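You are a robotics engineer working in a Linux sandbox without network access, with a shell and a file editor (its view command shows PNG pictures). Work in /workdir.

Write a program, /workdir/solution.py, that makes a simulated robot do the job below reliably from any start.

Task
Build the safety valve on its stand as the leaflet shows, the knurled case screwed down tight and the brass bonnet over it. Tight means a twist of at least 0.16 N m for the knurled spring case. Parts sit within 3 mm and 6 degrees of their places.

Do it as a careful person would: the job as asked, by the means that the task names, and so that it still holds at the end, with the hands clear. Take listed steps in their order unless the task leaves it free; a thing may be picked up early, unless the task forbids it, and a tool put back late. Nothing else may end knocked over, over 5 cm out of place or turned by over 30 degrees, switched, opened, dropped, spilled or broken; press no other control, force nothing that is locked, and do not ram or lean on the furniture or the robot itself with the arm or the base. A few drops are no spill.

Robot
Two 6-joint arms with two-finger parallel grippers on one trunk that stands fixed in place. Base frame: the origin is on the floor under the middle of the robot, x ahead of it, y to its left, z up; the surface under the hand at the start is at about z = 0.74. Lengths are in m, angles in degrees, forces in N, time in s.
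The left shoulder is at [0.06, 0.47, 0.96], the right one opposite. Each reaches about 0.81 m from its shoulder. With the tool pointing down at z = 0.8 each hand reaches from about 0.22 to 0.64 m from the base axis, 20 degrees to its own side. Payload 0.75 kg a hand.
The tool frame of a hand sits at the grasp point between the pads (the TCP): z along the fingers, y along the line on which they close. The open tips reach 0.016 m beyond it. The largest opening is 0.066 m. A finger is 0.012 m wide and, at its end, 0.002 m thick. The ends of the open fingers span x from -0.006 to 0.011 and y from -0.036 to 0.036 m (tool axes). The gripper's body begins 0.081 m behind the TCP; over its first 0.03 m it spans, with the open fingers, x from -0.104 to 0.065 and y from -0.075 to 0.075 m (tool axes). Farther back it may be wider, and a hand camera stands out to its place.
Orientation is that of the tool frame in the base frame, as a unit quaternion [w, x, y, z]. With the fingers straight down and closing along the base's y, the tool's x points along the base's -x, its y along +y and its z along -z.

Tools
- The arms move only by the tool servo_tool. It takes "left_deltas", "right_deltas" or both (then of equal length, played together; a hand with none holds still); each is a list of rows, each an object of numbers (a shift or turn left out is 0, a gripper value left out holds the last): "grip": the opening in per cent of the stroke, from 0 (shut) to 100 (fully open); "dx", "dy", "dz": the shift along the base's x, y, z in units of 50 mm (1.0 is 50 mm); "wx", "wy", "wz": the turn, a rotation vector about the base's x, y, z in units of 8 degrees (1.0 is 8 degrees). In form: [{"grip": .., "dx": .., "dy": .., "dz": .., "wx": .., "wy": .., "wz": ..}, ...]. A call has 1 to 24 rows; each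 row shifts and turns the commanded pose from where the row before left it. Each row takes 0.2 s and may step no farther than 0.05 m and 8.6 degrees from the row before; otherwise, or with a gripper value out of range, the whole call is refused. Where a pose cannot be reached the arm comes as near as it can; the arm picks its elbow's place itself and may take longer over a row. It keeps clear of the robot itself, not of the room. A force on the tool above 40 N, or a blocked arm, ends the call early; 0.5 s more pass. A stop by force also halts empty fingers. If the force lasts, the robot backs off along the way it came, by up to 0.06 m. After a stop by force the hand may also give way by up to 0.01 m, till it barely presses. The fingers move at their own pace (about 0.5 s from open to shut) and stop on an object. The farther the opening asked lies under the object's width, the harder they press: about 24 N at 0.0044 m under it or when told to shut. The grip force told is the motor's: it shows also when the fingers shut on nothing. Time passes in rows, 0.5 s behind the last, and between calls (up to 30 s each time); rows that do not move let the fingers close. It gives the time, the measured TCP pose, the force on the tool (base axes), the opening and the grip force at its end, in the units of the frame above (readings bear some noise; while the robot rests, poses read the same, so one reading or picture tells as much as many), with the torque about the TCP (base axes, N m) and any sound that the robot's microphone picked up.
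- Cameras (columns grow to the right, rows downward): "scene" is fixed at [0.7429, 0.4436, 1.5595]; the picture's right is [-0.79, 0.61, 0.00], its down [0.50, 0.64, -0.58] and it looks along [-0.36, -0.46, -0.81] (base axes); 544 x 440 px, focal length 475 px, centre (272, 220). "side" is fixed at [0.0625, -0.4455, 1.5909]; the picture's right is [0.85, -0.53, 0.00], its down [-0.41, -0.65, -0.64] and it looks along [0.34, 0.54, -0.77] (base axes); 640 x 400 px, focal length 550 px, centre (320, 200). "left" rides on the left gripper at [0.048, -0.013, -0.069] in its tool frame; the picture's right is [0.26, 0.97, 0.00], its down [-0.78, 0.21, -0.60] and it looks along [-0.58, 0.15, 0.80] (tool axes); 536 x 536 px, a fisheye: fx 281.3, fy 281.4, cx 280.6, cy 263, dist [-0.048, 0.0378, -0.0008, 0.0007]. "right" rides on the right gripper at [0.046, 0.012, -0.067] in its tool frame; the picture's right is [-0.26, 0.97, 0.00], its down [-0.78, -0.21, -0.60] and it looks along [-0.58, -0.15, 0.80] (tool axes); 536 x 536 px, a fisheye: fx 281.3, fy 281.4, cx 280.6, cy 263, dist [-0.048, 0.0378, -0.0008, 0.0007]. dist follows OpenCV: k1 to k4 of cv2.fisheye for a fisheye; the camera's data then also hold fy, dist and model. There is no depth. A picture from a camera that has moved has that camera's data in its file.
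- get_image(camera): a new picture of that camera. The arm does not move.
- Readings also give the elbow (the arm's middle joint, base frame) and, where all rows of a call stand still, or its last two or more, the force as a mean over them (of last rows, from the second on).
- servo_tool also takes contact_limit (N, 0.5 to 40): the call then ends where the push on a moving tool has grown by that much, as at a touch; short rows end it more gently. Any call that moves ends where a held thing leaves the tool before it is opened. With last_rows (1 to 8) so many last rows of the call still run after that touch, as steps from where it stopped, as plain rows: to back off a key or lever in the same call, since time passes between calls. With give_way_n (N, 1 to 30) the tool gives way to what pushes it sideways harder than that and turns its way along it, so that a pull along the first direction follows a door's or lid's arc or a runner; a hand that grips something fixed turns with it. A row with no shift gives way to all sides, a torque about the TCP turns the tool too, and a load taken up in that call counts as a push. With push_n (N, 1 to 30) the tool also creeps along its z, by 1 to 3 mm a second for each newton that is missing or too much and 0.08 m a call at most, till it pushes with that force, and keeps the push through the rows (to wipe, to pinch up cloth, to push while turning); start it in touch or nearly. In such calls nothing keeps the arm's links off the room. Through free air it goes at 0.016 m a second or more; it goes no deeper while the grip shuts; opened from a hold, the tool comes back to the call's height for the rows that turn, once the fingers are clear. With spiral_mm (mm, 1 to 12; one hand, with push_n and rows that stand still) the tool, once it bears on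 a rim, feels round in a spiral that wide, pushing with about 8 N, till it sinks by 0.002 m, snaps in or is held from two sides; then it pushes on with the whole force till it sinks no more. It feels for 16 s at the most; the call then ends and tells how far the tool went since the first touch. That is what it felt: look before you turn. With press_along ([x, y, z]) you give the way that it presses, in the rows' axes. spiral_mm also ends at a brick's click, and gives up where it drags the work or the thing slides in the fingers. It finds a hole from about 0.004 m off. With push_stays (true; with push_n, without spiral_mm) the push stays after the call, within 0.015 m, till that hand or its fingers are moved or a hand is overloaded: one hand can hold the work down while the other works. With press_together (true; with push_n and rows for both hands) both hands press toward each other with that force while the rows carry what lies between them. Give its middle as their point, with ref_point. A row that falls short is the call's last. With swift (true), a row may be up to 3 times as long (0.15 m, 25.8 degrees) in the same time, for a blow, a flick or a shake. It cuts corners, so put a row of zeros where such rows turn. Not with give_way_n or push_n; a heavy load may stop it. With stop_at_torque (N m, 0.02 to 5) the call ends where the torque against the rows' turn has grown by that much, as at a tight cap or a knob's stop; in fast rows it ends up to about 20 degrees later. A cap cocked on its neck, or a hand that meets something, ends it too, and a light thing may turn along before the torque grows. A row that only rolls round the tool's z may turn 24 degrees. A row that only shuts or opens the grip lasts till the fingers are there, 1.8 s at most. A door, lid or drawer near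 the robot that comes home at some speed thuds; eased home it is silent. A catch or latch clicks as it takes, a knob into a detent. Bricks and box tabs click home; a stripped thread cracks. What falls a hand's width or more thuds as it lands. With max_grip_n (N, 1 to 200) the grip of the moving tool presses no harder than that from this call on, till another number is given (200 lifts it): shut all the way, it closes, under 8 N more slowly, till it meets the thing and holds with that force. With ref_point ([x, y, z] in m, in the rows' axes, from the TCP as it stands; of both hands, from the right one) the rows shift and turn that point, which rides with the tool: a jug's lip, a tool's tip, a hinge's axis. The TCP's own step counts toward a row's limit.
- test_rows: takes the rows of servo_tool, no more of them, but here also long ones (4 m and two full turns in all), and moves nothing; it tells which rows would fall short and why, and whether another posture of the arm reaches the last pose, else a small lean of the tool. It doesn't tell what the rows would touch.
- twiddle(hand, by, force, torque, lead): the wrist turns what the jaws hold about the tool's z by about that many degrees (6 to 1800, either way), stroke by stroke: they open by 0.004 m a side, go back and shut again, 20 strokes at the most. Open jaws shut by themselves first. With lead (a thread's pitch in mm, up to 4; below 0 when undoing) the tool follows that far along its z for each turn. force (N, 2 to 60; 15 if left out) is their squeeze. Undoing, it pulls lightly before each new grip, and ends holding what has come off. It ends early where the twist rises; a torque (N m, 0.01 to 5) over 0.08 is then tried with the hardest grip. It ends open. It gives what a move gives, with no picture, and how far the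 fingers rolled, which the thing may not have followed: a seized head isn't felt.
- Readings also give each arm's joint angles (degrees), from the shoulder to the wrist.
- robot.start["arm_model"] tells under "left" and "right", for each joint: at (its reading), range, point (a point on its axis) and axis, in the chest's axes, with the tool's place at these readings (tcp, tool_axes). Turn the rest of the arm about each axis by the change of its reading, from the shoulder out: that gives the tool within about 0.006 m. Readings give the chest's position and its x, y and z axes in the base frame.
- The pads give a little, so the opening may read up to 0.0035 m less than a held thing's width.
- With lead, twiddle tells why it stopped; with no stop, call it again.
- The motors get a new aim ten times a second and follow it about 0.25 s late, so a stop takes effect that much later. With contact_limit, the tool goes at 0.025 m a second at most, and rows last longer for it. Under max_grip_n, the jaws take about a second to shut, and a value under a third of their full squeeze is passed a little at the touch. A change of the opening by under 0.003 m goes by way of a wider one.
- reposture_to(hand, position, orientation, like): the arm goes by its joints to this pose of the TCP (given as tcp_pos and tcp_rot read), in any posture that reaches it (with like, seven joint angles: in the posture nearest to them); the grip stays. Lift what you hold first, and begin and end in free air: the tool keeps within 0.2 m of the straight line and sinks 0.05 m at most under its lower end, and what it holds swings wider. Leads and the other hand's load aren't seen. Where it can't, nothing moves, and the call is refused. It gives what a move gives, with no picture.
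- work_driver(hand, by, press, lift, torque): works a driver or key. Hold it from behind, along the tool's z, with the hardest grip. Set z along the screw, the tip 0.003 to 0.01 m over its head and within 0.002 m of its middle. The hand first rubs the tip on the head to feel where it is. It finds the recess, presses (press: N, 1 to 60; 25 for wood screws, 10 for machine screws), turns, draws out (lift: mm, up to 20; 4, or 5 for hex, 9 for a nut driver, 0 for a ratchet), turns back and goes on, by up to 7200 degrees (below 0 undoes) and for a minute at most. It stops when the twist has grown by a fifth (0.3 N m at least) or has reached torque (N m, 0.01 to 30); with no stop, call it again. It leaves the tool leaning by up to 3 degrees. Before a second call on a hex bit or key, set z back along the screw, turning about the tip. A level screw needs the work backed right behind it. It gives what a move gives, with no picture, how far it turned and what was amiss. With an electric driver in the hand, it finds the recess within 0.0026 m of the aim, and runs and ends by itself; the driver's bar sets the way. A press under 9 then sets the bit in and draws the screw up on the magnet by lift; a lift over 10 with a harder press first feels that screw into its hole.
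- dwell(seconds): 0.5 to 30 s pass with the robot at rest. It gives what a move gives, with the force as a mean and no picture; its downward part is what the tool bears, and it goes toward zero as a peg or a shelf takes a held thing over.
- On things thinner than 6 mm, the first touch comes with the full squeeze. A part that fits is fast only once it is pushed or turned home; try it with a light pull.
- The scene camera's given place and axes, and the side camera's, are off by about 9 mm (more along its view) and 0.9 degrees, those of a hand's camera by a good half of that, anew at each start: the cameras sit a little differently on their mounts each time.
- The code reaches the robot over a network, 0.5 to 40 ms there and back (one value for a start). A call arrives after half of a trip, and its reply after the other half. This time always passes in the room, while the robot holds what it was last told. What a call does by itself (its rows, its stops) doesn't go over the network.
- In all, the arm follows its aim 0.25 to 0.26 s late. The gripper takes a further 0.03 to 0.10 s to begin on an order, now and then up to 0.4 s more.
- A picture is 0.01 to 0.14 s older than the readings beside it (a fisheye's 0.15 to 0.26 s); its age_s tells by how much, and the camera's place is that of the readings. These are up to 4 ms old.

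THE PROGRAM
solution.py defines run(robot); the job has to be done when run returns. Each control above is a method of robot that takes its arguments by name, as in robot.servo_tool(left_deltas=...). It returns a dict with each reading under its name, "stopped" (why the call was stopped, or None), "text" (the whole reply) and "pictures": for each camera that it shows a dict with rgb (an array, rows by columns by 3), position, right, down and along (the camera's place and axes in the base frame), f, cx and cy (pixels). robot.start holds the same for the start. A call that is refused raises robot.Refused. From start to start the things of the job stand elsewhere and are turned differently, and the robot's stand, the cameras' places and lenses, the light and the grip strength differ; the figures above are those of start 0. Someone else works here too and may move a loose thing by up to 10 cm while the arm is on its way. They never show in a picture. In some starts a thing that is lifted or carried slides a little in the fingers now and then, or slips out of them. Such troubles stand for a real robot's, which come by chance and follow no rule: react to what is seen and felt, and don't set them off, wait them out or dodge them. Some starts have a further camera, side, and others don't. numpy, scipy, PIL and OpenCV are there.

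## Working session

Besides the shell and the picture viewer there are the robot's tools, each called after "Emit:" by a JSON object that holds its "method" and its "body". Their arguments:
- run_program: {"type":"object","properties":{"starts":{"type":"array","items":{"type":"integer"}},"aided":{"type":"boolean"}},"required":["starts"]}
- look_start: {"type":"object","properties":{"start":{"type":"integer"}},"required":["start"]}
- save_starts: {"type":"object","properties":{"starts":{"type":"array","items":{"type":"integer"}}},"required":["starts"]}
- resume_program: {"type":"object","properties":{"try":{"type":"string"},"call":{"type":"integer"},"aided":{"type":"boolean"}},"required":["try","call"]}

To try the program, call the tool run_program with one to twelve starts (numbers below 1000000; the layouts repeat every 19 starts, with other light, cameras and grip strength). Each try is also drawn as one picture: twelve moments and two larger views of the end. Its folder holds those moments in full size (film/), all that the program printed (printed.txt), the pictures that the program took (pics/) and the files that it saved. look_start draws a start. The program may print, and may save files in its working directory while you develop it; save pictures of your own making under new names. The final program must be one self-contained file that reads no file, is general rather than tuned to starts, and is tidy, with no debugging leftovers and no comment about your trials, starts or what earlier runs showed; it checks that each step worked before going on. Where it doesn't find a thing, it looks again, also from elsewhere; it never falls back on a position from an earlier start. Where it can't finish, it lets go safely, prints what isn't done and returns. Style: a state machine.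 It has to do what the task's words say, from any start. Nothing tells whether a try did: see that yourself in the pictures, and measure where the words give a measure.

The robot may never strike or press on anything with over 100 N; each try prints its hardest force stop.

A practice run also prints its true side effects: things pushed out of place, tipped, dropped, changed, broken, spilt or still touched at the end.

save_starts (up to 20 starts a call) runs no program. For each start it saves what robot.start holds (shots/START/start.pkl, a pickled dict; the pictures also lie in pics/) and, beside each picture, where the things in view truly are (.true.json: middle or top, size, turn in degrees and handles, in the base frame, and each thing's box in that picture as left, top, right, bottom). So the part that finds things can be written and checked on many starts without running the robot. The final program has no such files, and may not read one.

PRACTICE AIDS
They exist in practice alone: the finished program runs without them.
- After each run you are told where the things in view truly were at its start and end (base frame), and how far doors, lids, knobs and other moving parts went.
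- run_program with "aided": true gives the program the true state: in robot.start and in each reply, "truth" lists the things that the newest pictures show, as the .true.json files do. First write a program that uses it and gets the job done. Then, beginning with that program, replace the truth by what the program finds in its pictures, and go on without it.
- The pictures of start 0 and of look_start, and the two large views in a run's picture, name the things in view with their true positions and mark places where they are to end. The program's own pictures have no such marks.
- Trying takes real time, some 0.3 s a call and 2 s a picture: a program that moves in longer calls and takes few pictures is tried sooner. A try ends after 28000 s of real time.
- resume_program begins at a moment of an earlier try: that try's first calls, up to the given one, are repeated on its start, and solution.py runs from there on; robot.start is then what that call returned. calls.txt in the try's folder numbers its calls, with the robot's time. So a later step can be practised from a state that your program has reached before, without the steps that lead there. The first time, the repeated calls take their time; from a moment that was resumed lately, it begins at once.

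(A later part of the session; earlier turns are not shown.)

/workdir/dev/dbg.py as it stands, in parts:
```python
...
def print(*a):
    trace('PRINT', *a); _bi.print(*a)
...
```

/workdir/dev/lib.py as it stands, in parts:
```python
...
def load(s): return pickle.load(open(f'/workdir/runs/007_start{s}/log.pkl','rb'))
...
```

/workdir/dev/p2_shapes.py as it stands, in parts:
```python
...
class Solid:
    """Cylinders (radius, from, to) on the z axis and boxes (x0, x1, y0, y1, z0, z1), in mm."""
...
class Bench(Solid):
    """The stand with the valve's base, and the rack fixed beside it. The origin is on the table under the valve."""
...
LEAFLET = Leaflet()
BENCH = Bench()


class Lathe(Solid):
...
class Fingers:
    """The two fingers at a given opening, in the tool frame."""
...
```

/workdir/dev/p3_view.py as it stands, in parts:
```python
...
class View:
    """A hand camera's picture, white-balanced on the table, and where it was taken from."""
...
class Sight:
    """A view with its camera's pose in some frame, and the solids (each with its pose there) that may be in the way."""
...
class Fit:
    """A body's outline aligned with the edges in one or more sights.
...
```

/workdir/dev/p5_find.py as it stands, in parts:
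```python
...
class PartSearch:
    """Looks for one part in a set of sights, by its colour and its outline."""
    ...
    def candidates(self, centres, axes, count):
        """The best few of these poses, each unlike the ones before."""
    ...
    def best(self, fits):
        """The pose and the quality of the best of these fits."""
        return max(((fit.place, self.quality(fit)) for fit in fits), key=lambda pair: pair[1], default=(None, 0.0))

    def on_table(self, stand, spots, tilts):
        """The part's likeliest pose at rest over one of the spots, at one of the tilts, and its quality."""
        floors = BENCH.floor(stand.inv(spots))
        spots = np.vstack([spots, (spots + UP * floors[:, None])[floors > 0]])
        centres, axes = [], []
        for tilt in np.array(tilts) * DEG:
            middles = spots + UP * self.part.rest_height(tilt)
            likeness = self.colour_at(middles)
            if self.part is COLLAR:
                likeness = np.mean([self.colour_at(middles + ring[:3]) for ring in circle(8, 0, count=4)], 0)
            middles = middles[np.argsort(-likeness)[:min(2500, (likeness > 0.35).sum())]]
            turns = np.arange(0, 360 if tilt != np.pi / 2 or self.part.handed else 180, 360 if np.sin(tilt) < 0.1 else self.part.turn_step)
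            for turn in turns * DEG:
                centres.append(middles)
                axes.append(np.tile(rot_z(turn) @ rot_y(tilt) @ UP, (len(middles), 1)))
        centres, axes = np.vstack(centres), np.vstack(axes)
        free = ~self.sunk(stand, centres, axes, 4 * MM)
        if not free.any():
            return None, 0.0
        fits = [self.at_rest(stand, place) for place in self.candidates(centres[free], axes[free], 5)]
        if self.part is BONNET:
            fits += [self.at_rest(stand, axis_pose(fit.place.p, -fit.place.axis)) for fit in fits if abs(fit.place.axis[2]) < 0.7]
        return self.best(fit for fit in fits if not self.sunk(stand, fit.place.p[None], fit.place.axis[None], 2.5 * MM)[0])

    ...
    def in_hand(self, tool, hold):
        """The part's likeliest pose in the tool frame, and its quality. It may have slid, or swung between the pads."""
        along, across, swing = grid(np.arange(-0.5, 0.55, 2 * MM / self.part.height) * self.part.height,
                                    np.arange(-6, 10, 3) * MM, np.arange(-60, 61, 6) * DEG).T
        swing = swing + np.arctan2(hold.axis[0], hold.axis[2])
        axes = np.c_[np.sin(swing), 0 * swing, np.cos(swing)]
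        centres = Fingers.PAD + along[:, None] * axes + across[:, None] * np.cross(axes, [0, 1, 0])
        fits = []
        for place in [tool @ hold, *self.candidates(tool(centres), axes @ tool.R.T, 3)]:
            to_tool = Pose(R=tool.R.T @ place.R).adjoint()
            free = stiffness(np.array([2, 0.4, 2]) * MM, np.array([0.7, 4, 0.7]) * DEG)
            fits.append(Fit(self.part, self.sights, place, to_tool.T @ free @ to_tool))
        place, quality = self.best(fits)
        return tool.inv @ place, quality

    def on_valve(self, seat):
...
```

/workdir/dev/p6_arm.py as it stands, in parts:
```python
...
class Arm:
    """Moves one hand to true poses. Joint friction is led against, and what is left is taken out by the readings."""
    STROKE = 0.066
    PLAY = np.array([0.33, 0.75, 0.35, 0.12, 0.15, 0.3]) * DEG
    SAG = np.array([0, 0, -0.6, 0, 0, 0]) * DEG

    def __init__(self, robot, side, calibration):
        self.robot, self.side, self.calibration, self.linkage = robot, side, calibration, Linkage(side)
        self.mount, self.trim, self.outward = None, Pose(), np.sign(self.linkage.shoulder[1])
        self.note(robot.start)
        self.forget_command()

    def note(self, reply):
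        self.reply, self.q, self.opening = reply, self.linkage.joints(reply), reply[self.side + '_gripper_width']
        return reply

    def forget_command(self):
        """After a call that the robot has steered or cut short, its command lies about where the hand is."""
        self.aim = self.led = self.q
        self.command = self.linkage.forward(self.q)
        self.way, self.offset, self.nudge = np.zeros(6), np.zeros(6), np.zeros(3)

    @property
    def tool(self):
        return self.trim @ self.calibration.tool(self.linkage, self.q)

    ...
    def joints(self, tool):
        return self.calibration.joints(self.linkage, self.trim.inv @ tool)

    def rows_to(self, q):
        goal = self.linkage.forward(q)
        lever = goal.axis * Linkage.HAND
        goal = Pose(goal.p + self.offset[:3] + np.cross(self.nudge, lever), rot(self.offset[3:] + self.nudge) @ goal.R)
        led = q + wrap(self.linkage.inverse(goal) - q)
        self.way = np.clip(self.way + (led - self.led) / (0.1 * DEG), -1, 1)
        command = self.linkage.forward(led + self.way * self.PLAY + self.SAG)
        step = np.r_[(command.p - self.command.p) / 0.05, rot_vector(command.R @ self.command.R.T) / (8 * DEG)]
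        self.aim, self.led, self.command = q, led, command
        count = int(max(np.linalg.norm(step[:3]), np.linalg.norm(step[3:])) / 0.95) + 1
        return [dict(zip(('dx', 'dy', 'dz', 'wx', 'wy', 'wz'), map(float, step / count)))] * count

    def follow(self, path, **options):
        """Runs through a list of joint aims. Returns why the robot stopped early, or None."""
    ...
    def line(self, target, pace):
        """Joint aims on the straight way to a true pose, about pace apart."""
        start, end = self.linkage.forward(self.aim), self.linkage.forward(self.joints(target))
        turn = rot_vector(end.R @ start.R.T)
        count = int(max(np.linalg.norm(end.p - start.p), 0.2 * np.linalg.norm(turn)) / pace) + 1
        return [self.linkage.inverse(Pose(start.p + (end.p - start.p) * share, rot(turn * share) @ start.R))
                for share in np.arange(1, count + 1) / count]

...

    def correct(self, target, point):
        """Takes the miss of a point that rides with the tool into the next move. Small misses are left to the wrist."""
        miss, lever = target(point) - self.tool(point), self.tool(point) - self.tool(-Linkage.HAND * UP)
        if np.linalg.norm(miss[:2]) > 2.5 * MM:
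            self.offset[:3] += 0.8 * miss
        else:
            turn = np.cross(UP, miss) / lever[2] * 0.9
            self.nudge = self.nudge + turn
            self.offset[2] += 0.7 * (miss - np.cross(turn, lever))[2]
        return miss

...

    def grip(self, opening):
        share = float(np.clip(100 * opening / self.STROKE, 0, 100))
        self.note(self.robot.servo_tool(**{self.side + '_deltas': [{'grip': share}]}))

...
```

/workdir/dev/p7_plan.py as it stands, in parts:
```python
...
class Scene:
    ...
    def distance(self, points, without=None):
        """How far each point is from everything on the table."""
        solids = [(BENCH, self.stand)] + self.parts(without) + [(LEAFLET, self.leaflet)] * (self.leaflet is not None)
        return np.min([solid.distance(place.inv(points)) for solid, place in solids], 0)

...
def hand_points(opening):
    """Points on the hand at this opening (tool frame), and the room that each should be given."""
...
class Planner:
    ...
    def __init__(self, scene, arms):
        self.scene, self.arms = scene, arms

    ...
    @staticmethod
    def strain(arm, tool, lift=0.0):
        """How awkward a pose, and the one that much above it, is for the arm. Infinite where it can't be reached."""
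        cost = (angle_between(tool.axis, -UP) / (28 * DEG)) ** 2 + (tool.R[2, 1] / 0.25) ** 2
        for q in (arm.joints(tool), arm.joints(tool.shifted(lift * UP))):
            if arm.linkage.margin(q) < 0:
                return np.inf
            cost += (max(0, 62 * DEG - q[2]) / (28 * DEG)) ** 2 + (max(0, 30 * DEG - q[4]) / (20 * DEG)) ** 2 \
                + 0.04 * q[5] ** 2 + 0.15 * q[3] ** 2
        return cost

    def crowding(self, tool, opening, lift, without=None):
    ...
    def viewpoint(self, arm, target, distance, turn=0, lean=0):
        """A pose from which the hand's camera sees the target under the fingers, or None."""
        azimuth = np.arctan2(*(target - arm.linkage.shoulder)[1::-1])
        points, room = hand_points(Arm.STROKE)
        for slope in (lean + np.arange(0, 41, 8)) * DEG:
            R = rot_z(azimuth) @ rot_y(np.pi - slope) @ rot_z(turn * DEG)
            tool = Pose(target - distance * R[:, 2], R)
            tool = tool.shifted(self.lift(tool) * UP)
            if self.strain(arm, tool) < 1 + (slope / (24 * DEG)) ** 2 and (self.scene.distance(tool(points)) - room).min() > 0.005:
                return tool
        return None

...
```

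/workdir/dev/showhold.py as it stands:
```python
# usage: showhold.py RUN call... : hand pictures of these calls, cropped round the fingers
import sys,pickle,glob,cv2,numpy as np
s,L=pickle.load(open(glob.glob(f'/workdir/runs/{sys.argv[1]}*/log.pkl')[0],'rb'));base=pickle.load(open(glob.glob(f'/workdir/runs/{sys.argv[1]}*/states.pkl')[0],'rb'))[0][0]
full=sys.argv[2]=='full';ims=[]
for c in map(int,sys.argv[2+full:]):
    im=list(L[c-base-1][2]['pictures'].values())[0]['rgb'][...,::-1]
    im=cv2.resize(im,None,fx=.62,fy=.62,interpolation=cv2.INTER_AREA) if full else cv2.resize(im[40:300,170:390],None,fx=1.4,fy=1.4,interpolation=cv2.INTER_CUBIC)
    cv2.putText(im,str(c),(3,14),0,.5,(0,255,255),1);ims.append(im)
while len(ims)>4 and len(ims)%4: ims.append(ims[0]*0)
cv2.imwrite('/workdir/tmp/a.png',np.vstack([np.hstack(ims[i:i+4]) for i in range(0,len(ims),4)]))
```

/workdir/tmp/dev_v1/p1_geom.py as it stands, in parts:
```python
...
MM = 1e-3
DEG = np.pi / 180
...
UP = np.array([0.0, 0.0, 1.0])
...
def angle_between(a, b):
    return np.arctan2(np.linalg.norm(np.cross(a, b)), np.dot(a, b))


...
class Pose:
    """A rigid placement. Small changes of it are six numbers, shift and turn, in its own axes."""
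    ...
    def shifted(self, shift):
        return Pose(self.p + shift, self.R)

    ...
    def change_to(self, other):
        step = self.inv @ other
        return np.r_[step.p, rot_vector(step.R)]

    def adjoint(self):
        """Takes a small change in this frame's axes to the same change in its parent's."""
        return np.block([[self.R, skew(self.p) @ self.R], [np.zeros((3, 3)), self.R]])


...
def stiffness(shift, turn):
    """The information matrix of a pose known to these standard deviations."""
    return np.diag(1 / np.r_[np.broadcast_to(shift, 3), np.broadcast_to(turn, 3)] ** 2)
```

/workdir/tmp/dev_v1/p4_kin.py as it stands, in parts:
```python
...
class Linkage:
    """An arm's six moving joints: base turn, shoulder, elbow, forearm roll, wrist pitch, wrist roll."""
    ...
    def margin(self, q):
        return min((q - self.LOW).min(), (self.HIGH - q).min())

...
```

View /workdir/tmp/a.png

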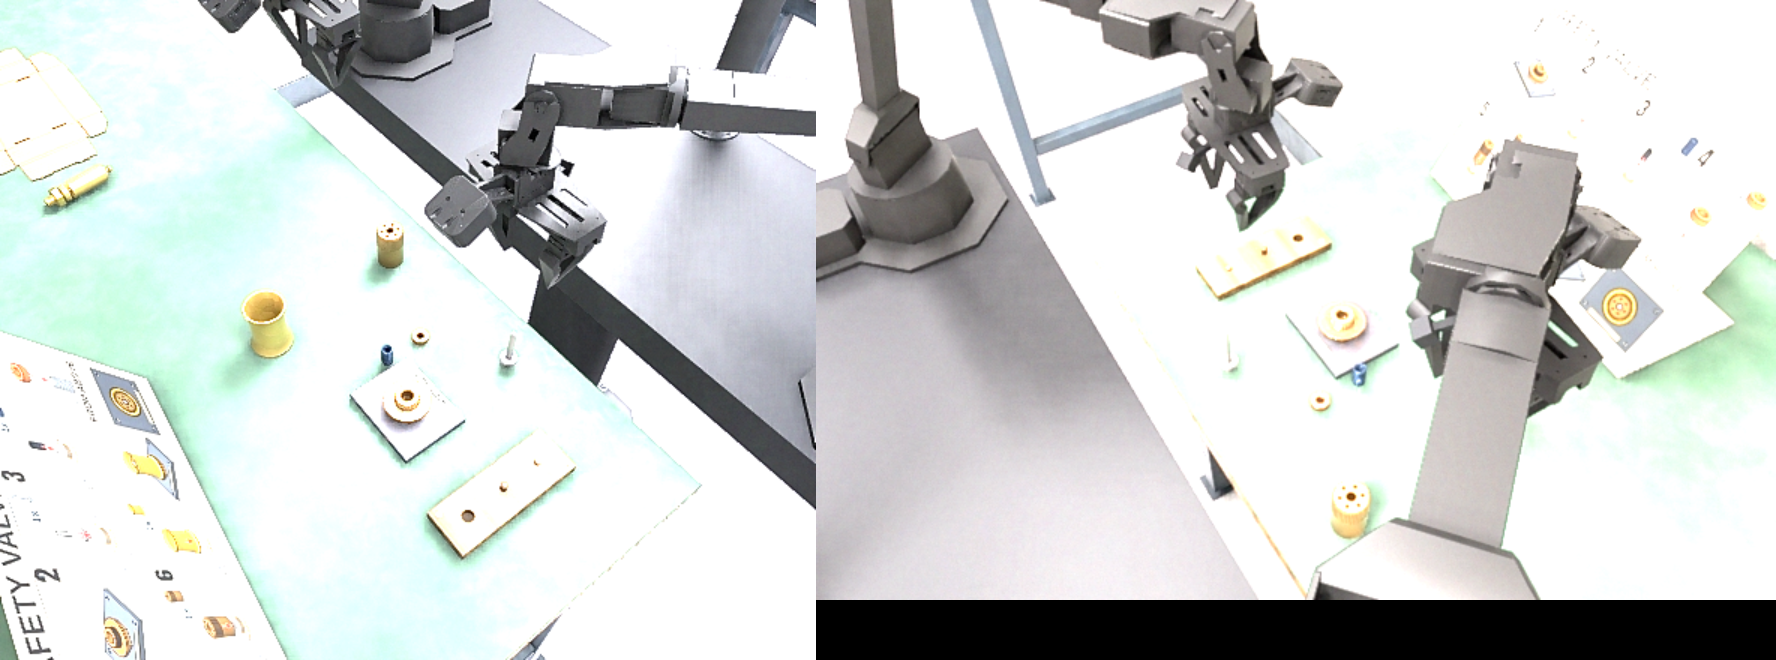

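```bash
cd /workdir; python3 - <<'E'
import numpy as np,json
def ray(c,u,v):
    d=json.load(open(f'shots/0/pics/000_{c}.json'))
    return np.array(d['position']),np.array(d['along'])+(u/1.5-d['cx'])/d['f']*np.array(d['right'])+(v/1.5-d['cy'])/d['f']*np.array(d['down'])
for z in (.80,.82,.84,.86,.88):
    out=[]
    for c,u,v in (('scene',400,113),('scene',815,462),('scene',400,150),('scene',815,505),('side',161,130),('side',441,597)):
        p,r=ray(c,u,v);out.append(np.round((p+r*(z-p[2])/r[2])[:2],3))
    print(z,*out)
E
cat >tmp/t.py <<'E'
exec(open('/workdir/dev/lib.py').read())
q=np.array([0.383,-0.111,0.915,0.068]);T=Pose([0.275,0.046,0.8205],Rotation.from_quat(np.roll(q,-1)).as_matrix())
P,room=hand_points(.03);W=T(P)
i=np.argsort(W[:,0])[:25]
for k in i: print(P[k]*1e3,W[k]*1e3,room[k]*1e3)
E
python3 tmp/t.py
```

```text
0.8 [ 0.144 -0.347] [0.153 0.452] [ 0.201 -0.273] [0.198 0.482] [0.183 0.648] [ 0.183 -0.183]
0.82 [ 0.16  -0.326] [0.168 0.452] [ 0.215 -0.254] [0.213 0.481] [0.18 0.62] [ 0.18 -0.19]
0.84 [ 0.176 -0.305] [0.184 0.451] [ 0.23  -0.235] [0.227 0.48 ] [0.177 0.593] [ 0.177 -0.196]
0.86 [ 0.192 -0.284] [0.199 0.451] [ 0.244 -0.216] [0.241 0.479] [0.174 0.565] [ 0.174 -0.203]
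0.88 [ 0.207 -0.263] [0.215 0.451] [ 0.258 -0.197] [0.256 0.478] [0.171 0.537] [ 0.171 -0.21 ]
[   0.    0. -200.] [137.96   4.14 960.03] 45.0
[   0.    0. -165.] [161.94  11.47 935.61] 45.0
[ 56.  28. -91.] [167.3   45.56 845.03] 5.0
[ 65.  28. -78.] [170.07  46.92 829.52] 5.0
[ 56.  14. -91.] [170.87  32.03 844.48] 5.0
[ 65.  14. -78.] [173.64  33.39 828.97] 5.0
[ 56.   0. -91.] [174.44  18.5  843.92] 5.0
[ 22.  76. -96.] [174.83  96.02 874.73] 6.0
[ 65.   0. -78.] [177.21  19.87 828.42] 5.0
[ 56. -14. -91.] [178.01   4.98 843.37] 5.0
[ 22.   60.8 -96. ] [178.71  81.33 874.13] 6.0
[ 65. -14. -78.] [180.78   6.34 827.86] 5.0
[ 56. -28. -91.] [181.58  -8.55 842.82] 5.0
[ 22.   45.6 -96. ] [182.58  66.64 873.53] 6.0
[ 65. -28. -78.] [184.35  -7.19 827.31] 5.0
[ 53.  28. -69.] [184.42  50.61 831.82] 5.0
[   0.    0. -130.] [185.92  18.79 911.19] 45.0
[ 22.   30.4 -96. ] [186.46  51.96 872.93] 6.0
[ 53.  14. -69.] [187.99  37.09 831.27] 5.0
[  0.  76. -96.] [189.84  99.34 890.47] 6.0
[ 38.  28. -76.] [189.86  51.41 847.44] 5.0
[ 22.   15.2 -96. ] [190.33  37.27 872.33] 6.0
[ 22.  76. -73.] [190.59 100.83 858.68] 6.0
[ 53.   0. -69.] [191.56  23.56 830.72] 5.0
[ 38.  14. -76.] [193.43  37.89 846.89] 5.0
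```

```bash
cd /workdir
sed -n 1,140p runs/017_start2/trace.txt | grep -v '\[pic' | cut -c1-170; python3 dev/showhold.py 017_start2 60 63 69 77 80 85 99 105
```

```text
== survey call 0  t=0 cpu=0
   register right True 367 0.78 [ 1.57 -5.1   4.77  1.02 -0.95 -0.28]
   register left True 468 0.70 [-5.71 -0.29 -0.77  0.07  2.51 -2.67]
   register right False 468 0.70 [-0.47 -1.05 -1.49  0.1  -0.21 -0.04]
   register right False 371 0.81 [ 0.99 -0.21 -0.86  0.15  0.03  0.07]
   register right False 404 0.81 [-0.14 -1.15 -0.16  0.03 -0.   -0.01]
   register right False 410 0.63 [-0.57 -0.15 -0.07  0.04  0.   -0.03]
   register right False 278 0.75 [-0.09  0.07  0.45  0.05  0.05  0.05]
   register right False 0 0.00 [0. 0. 0. 0. 0. 0.]
   register left False 412 0.72 [ 1.16 -0.09  0.28  0.03 -0.03 -0.04]
   register left False 388 0.82 [ 1.42  0.54 -0.01  0.06  0.42  0.15]
   register left False 348 0.80 [ 1.33  0.14 -0.08  0.1   0.07  0.17]
   register left False 347 0.75 [-0.22  0.36  0.07  0.06 -0.04  0.01]
   register left False 283 0.71 [ 0.82 -1.44  0.93 -0.12  0.12  0.11]
   register left False 202 0.62 [ 0.02 -0.68  0.94 -0.11  0.01  0.01]
stand [356.1   22.82 740.  ] -0.57 leaflet (array([620.,  60., 740.]), np.float64(-6.000000000000001)) bare 367
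search bonnet 0.86 (array([ 479.93, -135.52,  778.33]), array([-0.,  0.,  1.]))
search spring case 0.92 (array([503.62,   7.34, 770.12]), array([-0.,  0.,  1.]))
search collar 0.83 (array([487.99, 238.33, 744.71]), array([ 0., -0.,  1.]))
search spring 0.86 (array([491.87, -45.47, 754.98]), array([-0., -0.,  1.]))
search spindle 0.81 (array([ 355.8 , -130.14,  776.1 ]), array([-0.,  0.,  1.]))
== plan call 39 spindle t=64 cpu=22
plan direct 0.30
plan spindle right [-0.17 -0.   -0.98] 27.00 [ 49.97  28.74 104.15  -1.69  35.75   3.95] goal [356.1   22.82 800.  ] [0. 0. 1.]
   register right False 89 0.76 [ 0.38  0.04  0.35  0.04 -0.05 -0.02]
remeasure spindle 0.91 76 0.91 [ 0.52 -0.28 -0.09] 0.06
   register right False 4 0.00 [0. 0. 0. 0. 0. 0.]
remeasure spindle 0.92 78 0.92 [-0.53 -0.41  0.05] 0.06
short -0.11 [ 0.06  1.   -0.11]
take [ 3.48  0.12 16.75] [-0.17  0.01 -0.99] width 7.70 9.00 33.40
   register right False 69 0.69 [-0.17 -0.11 -0.07 -0.01  0.01  0.03]
hold 0.75 [-0.65 -0.11 -0.46] [ 0.22 -0.25 -0.04] width 7.70
== carry call 60 spindle t=108 cpu=23
   register right False 278 0.78 [ 0.05 -0.08 -0.11 -0.01 -0.01  0.  ]
hold 0.71 [ 5.83 -0.02 -1.03] [10.65 -0.19 -0.77] width 7.70
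== insert call 63 spindle t=112 cpu=23
   register right False 198 0.80 [ 0.02  0.23 -0.26  0.03  0.04  0.01]
hold 0.70 [-0.19  0.1  -0.26] [-0.69  0.13 -0.01] width 7.70
centred True [ 0.46 -0.03 21.01] [-0.35 -0.3   0.  ]
seated [0.88 1.29 3.45] [-0.7, 0.9, 6.3] 7.70
PRINT insert: the spindle did not go home
   register right False 254 0.78 [ 0.88  1.69  0.13  0.16 -0.05 -0.01]
hold 0.72 [-0.28 -0.13  0.77] [ 1.48 -0.45  0.04] width 7.40
== carry call 77 spindle t=128 cpu=23
   register right False 321 0.62 [-0.05  0.07 -0.26 -0.09  0.03  0.02]
hold 0.68 [ 0.49 -0.15  0.69] [1.19 0.04 0.05] width 7.40
== insert call 80 spindle t=135 cpu=23
   register right False 281 0.61 [-0.39 -0.31 -0.25 -0.14  0.04  0.04]
hold 0.67 [ 0.21 -0.01 -0.45] [0.27 0.   0.02] width 7.40
centred False [-2.73 -0.85 19.23] [0.25 0.61 0.  ]
seated [ 0.96  2.22 11.45] [-3.6, -3.2, 11.3] 7.90
PRINT insert: the spindle did not go home
   register right False 300 0.61 [ 0.09 -0.06  0.08 -0.06  0.01  0.03]
hold 0.62 [ 0.44 -0.06  0.22] [ 1.56 -0.59  0.13] width 7.90
== carry call 96 spindle t=152 cpu=24
   register right False 309 0.59 [ 0.13  0.22 -0.02 -0.02 -0.    0.04]
hold 0.63 [-0.04  0.14  1.12] [0.85 0.59 0.07] width 7.90
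== insert call 99 spindle t=154 cpu=24
   register right False 273 0.60 [-0.03 -0.28 -0.18 -0.09  0.02  0.02]
hold 0.67 [-6.57 -0.21 26.22] [-1.98  1.26 -0.17] width 7.40
centred True [ 0.43 -0.76 17.95] [-0.11 -0.02  0.  ]
seated [-2.2  -1.73 -4.5 ] [0.4, -0.4, -0.1] 7.40
== inspect call 115 spindle t=171 cpu=24
   register right False 377 0.75 [ 0.25  0.01  0.24  0.03 -0.02 -0.03]
inspect spindle 0.26 (array([-0.41, -0.03,  9.13]), np.float64(1.7410605604789808))
inspect spindle 0 None
inspect spindle 0 None
PRINT inspect: the spindle is not on the valve
== locate call 119 spindle t=179 cpu=24
   register right False 468 0.66 [ 0.1  -0.34  0.07 -0.06 -0.04 -0.04]
   register right False 443 0.76 [ 0.24  0.09 -0.03  0.   -0.01  0.  ]
   register right False 422 0.74 [-0.05 -0.59 -0.06 -0.07  0.02 -0.02]
search spindle 0.59 (array([276.21,  34.7 , 748.79]), array([-0.97, -0.2 , -0.14]))
   register right False 394 0.75 [-0.15  0.09 -0.2   0.01 -0.01 -0.01]
   register right False 437 0.78 [ 0.08 -0.15 -0.15 -0.04  0.03  0.  ]
   register right False 354 0.80 [-0.12 -0.03 -0.33  0.02  0.08  0.  ]
search spindle 0.66 (array([276.73,  34.88, 749.49]), array([-0.97, -0.19, -0.14]))
== plan call 137 spindle t=205 cpu=28
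plan direct 7.07
plan spindle left [ 0.79 -0.   -0.62] 27.00 [ -80.79   48.44   87.87   52.2    63.63 -127.22] goal [356.48  23.12 800.  ] [0. 0. 1.]
   register left False 425 0.78 [ 0.39  0.94 -0.33  0.08  0.05  0.02]
remeasure spindle 0.86 86 0.86 [ 2.54 -0.07 -0.47] 0.54
   [stopped 143 stopped in row 12 (left hand): the force on the tool changed by as much as was asked (hand on the robot's body ]
   register left False 356 0.80 [ 0.13  0.3  -0.17 -0.03 -0.04  0.01]
remeasure spindle 0.76 103 0.76 [0.74 0.32 0.04] 0.23
   [stopped 146 stopped in row 4 (left hand): the force on the tool changed by as much as was asked (hand on the robot's body) ]
short 64.29 [ 2.17 -4.61 64.21]
PRINT approach: the fingers met something on their way down
== recover call 146 spindle t=223 cpu=29
== locate call 149 spindle t=226 cpu=29
   register left False 416 0.77 [ 0.07 -0.18 -0.05 -0.04  0.01  0.06]
   register left False 402 0.75 [ 0.17  0.31  0.03  0.12 -0.    0.01]
   register left False 320 0.80 [-0.1   0.25  0.06  0.05 -0.02 -0.01]
search spindle 0.63 (array([311.04,  12.65, 759.  ]), array([ 0.19, -0.97, -0.14]))
   register left False 394 0.77 [ 0.2  -0.17  0.11 -0.01  0.01  0.  ]
   register left False 323 0.80 [ 0.28  0.19  0.19  0.07 -0.01 -0.01]
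   register left False 306 0.80 [ 0.09  0.2   0.13  0.09 -0.03 -0.01]
search spindle 0.51 (array([315.48,   2.27, 758.83]), array([-0.18, -0.97, -0.14]))
   register left False 437 0.76 [ 0.1  -0.27 -0.04 -0.02 -0.    0.01]
   register left False 368 0.78 [ 0.24  0.13  0.11  0.07 -0.01 -0.01]
```

View /workdir/tmp/a.png

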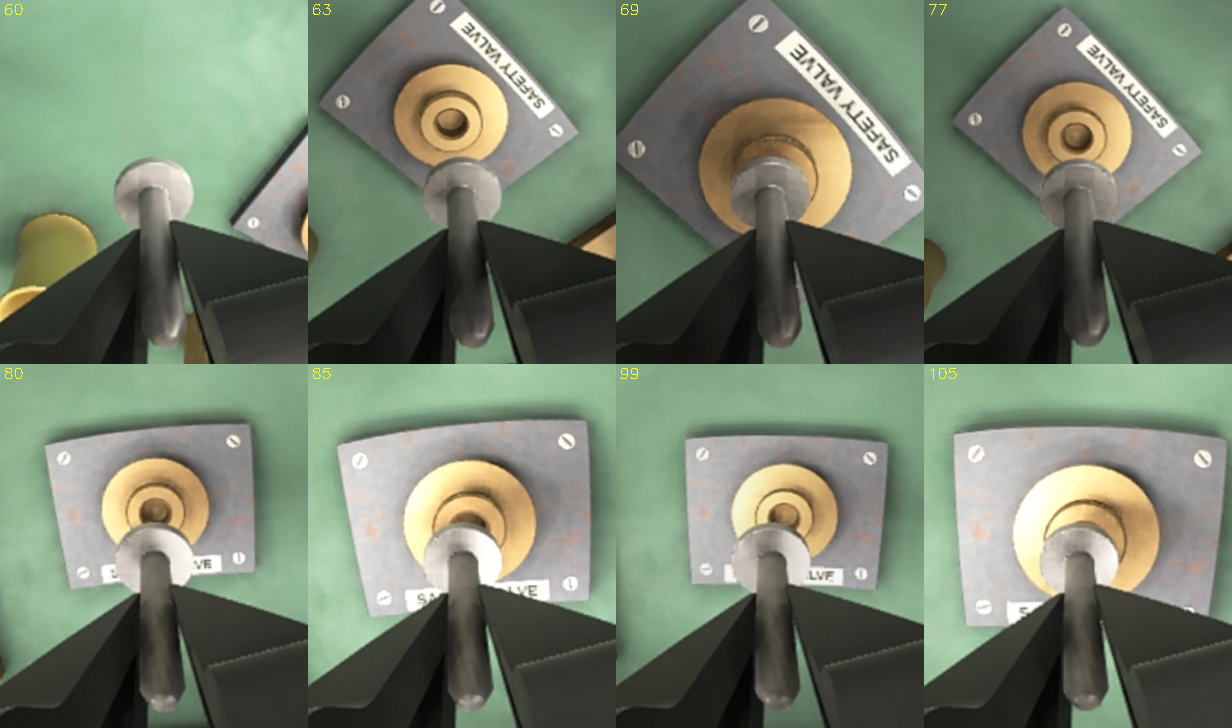

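```bash
cd /workdir; cp -r dev tmp/dev_v2; python3 - <<'E'
import re
def sub(f,a,b,n=1):
    s=open(f'dev/{f}.py').read(); assert s.count(a)>=1,(f,a); assert n!=1 or s.count(a)==1,(f,a,s.count(a)); open(f'dev/{f}.py','w').write(s.replace(a,b))
sub('p2_shapes','BENCH = Bench()\n','''BENCH = Bench()
TRUNK = Solid(boxes=[(-300, 182, -620, 620, 700, 843), (-20, 130, 400, 540, 843, 1010), (-20, 130, -540, -400, 843, 1010)])
''')
sub('p7_plan','''        """How far each point is from everything on the table."""
        solids = [(BENCH, self.stand)] +''','''        """How far each point is from the robot's trunk and everything on the table."""
        solids = [(TRUNK, Pose()), (BENCH, self.stand)] +''')
sub('p7_plan','''    def strain(arm, tool, lift=0.0):
        """How awkward a pose, and the one that much above it, is for the arm. Infinite where it can't be reached."""
        cost = (angle_between(tool.axis, -UP) / (28 * DEG)) ** 2 + (tool.R[2, 1] / 0.25) ** 2
        for q in (arm.joints(tool), arm.joints(tool.shifted(lift * UP))):
            if arm.linkage.margin(q) < 0:
                return np.inf
            cost += (max(0, 62 * DEG - q[2]) / (28 * DEG)) ** 2 + (max(0, 30 * DEG - q[4]) / (20 * DEG)) ** 2 \\
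                + 0.04 * q[5] ** 2 + 0.15 * q[3] ** 2
        return cost
''','''    def posture(arm, tool):
        """How awkward a pose is for the arm's joints. Infinite where it can't be reached."""
        q = arm.joints(tool)
        if arm.linkage.margin(q) < 0:
            return np.inf
        return (max(0, 62 * DEG - q[2]) / (28 * DEG)) ** 2 + (max(0, 30 * DEG - q[4]) / (20 * DEG)) ** 2 + 0.04 * q[5] ** 2 + 0.15 * q[3] ** 2

    def strain(self, arm, tool, lift):
        """The cost of working in a pose, coming from that much above it. Poses like one that went wrong cost more."""
        failures = sum(np.linalg.norm(tool.p - other.p) < 0.03 and np.linalg.norm(tool.change_to(other)[3:]) < 25 * DEG
                       for other in self.failed)
        return (angle_between(tool.axis, -UP) / (28 * DEG)) ** 2 + (tool.R[2, 1] / 0.25) ** 2 + 3 * failures \\
            + self.posture(arm, tool) + self.posture(arm, tool.shifted(lift * UP))
''')
sub('p7_plan','self.scene, self.arms = scene, arms','self.scene, self.arms, self.failed = scene, arms, []')
sub('p7_plan','if self.strain(arm, tool) < 1 + (slope / (24 * DEG)) ** 2 and','if self.posture(arm, tool) < 0.6 + 0.2 * (slope / (24 * DEG)) ** 2 and')
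sub('p5_find','''        fits = []
        for place in [tool @ hold, *self.candidates(tool(centres), axes @ tool.R.T, 3)]:
            to_tool = Pose(R=tool.R.T @ place.R).adjoint()
            free = stiffness(np.array([2, 0.4, 2]) * MM, np.array([0.7, 4, 0.7]) * DEG)
            fits.append(Fit(self.part, self.sights, place, to_tool.T @ free @ to_tool))
        place, quality = self.best(fits)
        return tool.inv @ place, quality
''','''        options = [(*self.between_pads(tool, hold, 1.0), 0.15)]
        for place in self.candidates(tool(centres), axes @ tool.R.T, 3):
            found, quality = self.between_pads(tool, tool.inv @ place, 2.5)
            options.append((found, quality, -0.25 * angle_between(found.axis, hold.axis)))
        return max(options, key=lambda option: option[1] + option[2])[:2]

    def between_pads(self, tool, hold, doubt):
        to_pad = hold.shifted(-Fingers.PAD).adjoint()
        free = stiffness(np.array([0.8 * doubt, 0.4, 1.5 * doubt]) * MM, np.array([0.7, doubt, 0.7]) * DEG)
        fit = Fit(self.part, self.sights, tool @ hold, to_pad.T @ free @ to_pad)
        return tool.inv @ fit.place, self.quality(fit)
''')
sub('p5_find','''It may have slid, or swung between the pads."""''','''

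        It is taken to lie as before, unless a pose in which it has slid or swung matches clearly better.
        """'''.lstrip(' '))
sub('p5_find','and its quality. \n','and its quality.\n')
sub('p6_arm','np.array([0.33, 0.75, 0.35, 0.12, 0.15, 0.3])','np.array([0.18, 0.72, 0.35, 0.12, 0.15, 0.3])')
sub('p6_arm','''        self.way, self.offset, self.nudge = np.zeros(6), np.zeros(6), np.zeros(3)
''','''        self.way, self.offset, self.nudge = np.zeros(6), np.zeros(6), np.zeros(3)
        self.in_force = self.offset, self.nudge
''')
sub('p6_arm','self.aim, self.led, self.command = q, led, command','self.aim, self.led, self.command, self.in_force = q, led, command, (self.offset, self.nudge)')
s=open('dev/p6_arm.py').read()
a=s.index('    def correct(');b=s.index('    def grip(')
s=s[:a]+'''    def lean_by(self, miss, point):
        """Has the wrist take up the level part of a point's miss. Returns the rest."""
        lever = self.tool(point) - self.tool(-Linkage.HAND * UP)
        turn = np.cross(UP, miss) / lever[2] * 0.9
        self.nudge = self.nudge + turn
        return (miss - np.cross(turn, lever)) * UP

    def lower(self, target, point, heights, limit=14):
        """Comes straight down toward the target by these stops above it. Returns how high above it the point stands.

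        The point rides with the tool. Its miss at each stop is taken into the next move.
        """
        for height in heights:
            stop = target.shifted(height * UP)
            if height > 0.01 and (self.tool(point) - stop(point))[2] < 3 * MM:
                continue
            stopped = self.follow(self.line(stop, 5 * MM), contact_limit=limit)
            miss = stop(point) - self.tool(point)
            if stopped or miss[2] < -5 * MM:
                break
            if height >= 0:
                self.offset = self.offset + 0.75 * np.r_[miss if np.hypot(*miss[:2]) > 2.5 * MM else self.lean_by(miss, point), 0, 0, 0]
        return (self.tool(point) - target(point))[2]

    def centre(self, target, point, within=0.6 * MM):
        """Brings the point over its target by the wrist alone. Returns whether it got near enough."""
        self.offset, self.nudge = self.in_force
        for _ in range(6):
            miss = target(point) - self.tool(point)
            if not within < np.hypot(*miss[:2]) < 8 * MM:
                break
            self.lean_by(miss, point)
            if self.follow([self.aim]):
                return False
        return np.hypot(*(target(point) - self.tool(point))[:2]) < 2 * within

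'''+s[b:]
open('dev/p6_arm.py','w').write(s)
E
grep -n "def in_hand" -A22 dev/p5_find.py
cat > tmp/t.py <<'E'
exec(open('/workdir/dev/lib.py').read())
import io
def states(run):
    S=pickle.load(open(glob.glob(f'/workdir/runs/{run}*/states.pkl')[0],'rb'))
    class U(pickle.Unpickler):
        def persistent_load(s,k): return None if k in('robot','big','reply') else globals()[k]
        def find_class(s,m,n): return globals()[n] if n in globals() and m not in('numpy',) else super().find_class(m,n)
    return [(n,name,U(io.BytesIO(d)).load()) for n,name,d in S[:80]]
run='017_start2';S=states(run);st,L=pickle.load(open(f'/workdir/runs/{run}/log.pkl','rb'))
D=[d for n,name,d in S if name=='carry'][0];arm=D['arm'];part,hold=D['load'][0]
for c in (60,63,69,77,80,85,96,99,105):
    r=L[c-2][2];arm.note(r);v=View(L[c-1][2]['pictures']['right'],arm.opening);tool=arm.tool
    f,q=PartSearch(part,[Sight(v,tool@arm.mount,[(v.fingers,tool)])]).in_hand(tool,hold)
    print(c,round(q,2),(f.p-hold.p)*1e3,(f.axis-hold.axis)/DEG,(f(-UP*.036)-hold(-UP*.036))*1e3)
E
python3 tmp/t.py
```

```text
149:    def in_hand(self, tool, hold):
150-        """The part's likeliest pose in the tool frame, and its quality.
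151-
152-        It is taken to lie as before, unless a pose in which it has slid or swung matches clearly better.
153-        """
154-        along, across, swing = grid(np.arange(-0.5, 0.55, 2 * MM / self.part.height) * self.part.height,
155-                                    np.arange(-6, 10, 3) * MM, np.arange(-60, 61, 6) * DEG).T
156-        swing = swing + np.arctan2(hold.axis[0], hold.axis[2])
157-        axes = np.c_[np.sin(swing), 0 * swing, np.cos(swing)]
158-        centres = Fingers.PAD + along[:, None] * axes + across[:, None] * np.cross(axes, [0, 1, 0])
159-        options = [(*self.between_pads(tool, hold, 1.0), 0.15)]
160-        for place in self.candidates(tool(centres), axes @ tool.R.T, 3):
161-            found, quality = self.between_pads(tool, tool.inv @ place, 2.5)
162-            options.append((found, quality, -0.25 * angle_between(found.axis, hold.axis)))
163-        return max(options, key=lambda option: option[1] + option[2])[:2]
164-
165-    def between_pads(self, tool, hold, doubt):
166-        to_pad = hold.shifted(-Fingers.PAD).adjoint()
167-        free = stiffness(np.array([0.8 * doubt, 0.4, 1.5 * doubt]) * MM, np.array([0.7, doubt, 0.7]) * DEG)
168-        fit = Fit(self.part, self.sights, tool @ hold, to_pad.T @ free @ to_pad)
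169-        return tool.inv @ fit.place, self.quality(fit)
170-
171-    def on_valve(self, seat):
60 0.76 [-0.04 -0.01  0.04] [-0.05 -0.03  0.01] [-0.01  0.01  0.03]
63 0.66 [ 0.1  -0.08 -0.34] [-0.05  0.11  0.01] [ 0.13 -0.15 -0.34]
69 0.73 [ 0.12 -0.05 -0.11] [-0.04 -0.15  0.01] [ 0.14  0.05 -0.11]
77 0.86 [ 0.8  -0.05  0.5 ] [-0.35 -0.4   0.06] [1.02 0.21 0.46]
80 0.88 [ 0.91 -0.11  0.3 ] [-0.44 -0.26  0.08] [1.19 0.06 0.25]
85 0.75 [-0.29 -0.25  0.62] [ 1.11 -0.12 -0.17] [-0.98 -0.18  0.72]
96 0.81 [ 0.96 -0.15  1.14] [ 0.48 -0.59 -0.07] [0.66 0.21 1.18]
99 0.79 [ 0.83 -0.11  0.04] [-0.54 -0.51  0.1 ] [ 1.17  0.21 -0.02]
105 0.84 [ 0.91 -0.09 -0.02] [-0.26 -0.41  0.05] [ 1.07  0.17 -0.05]
```

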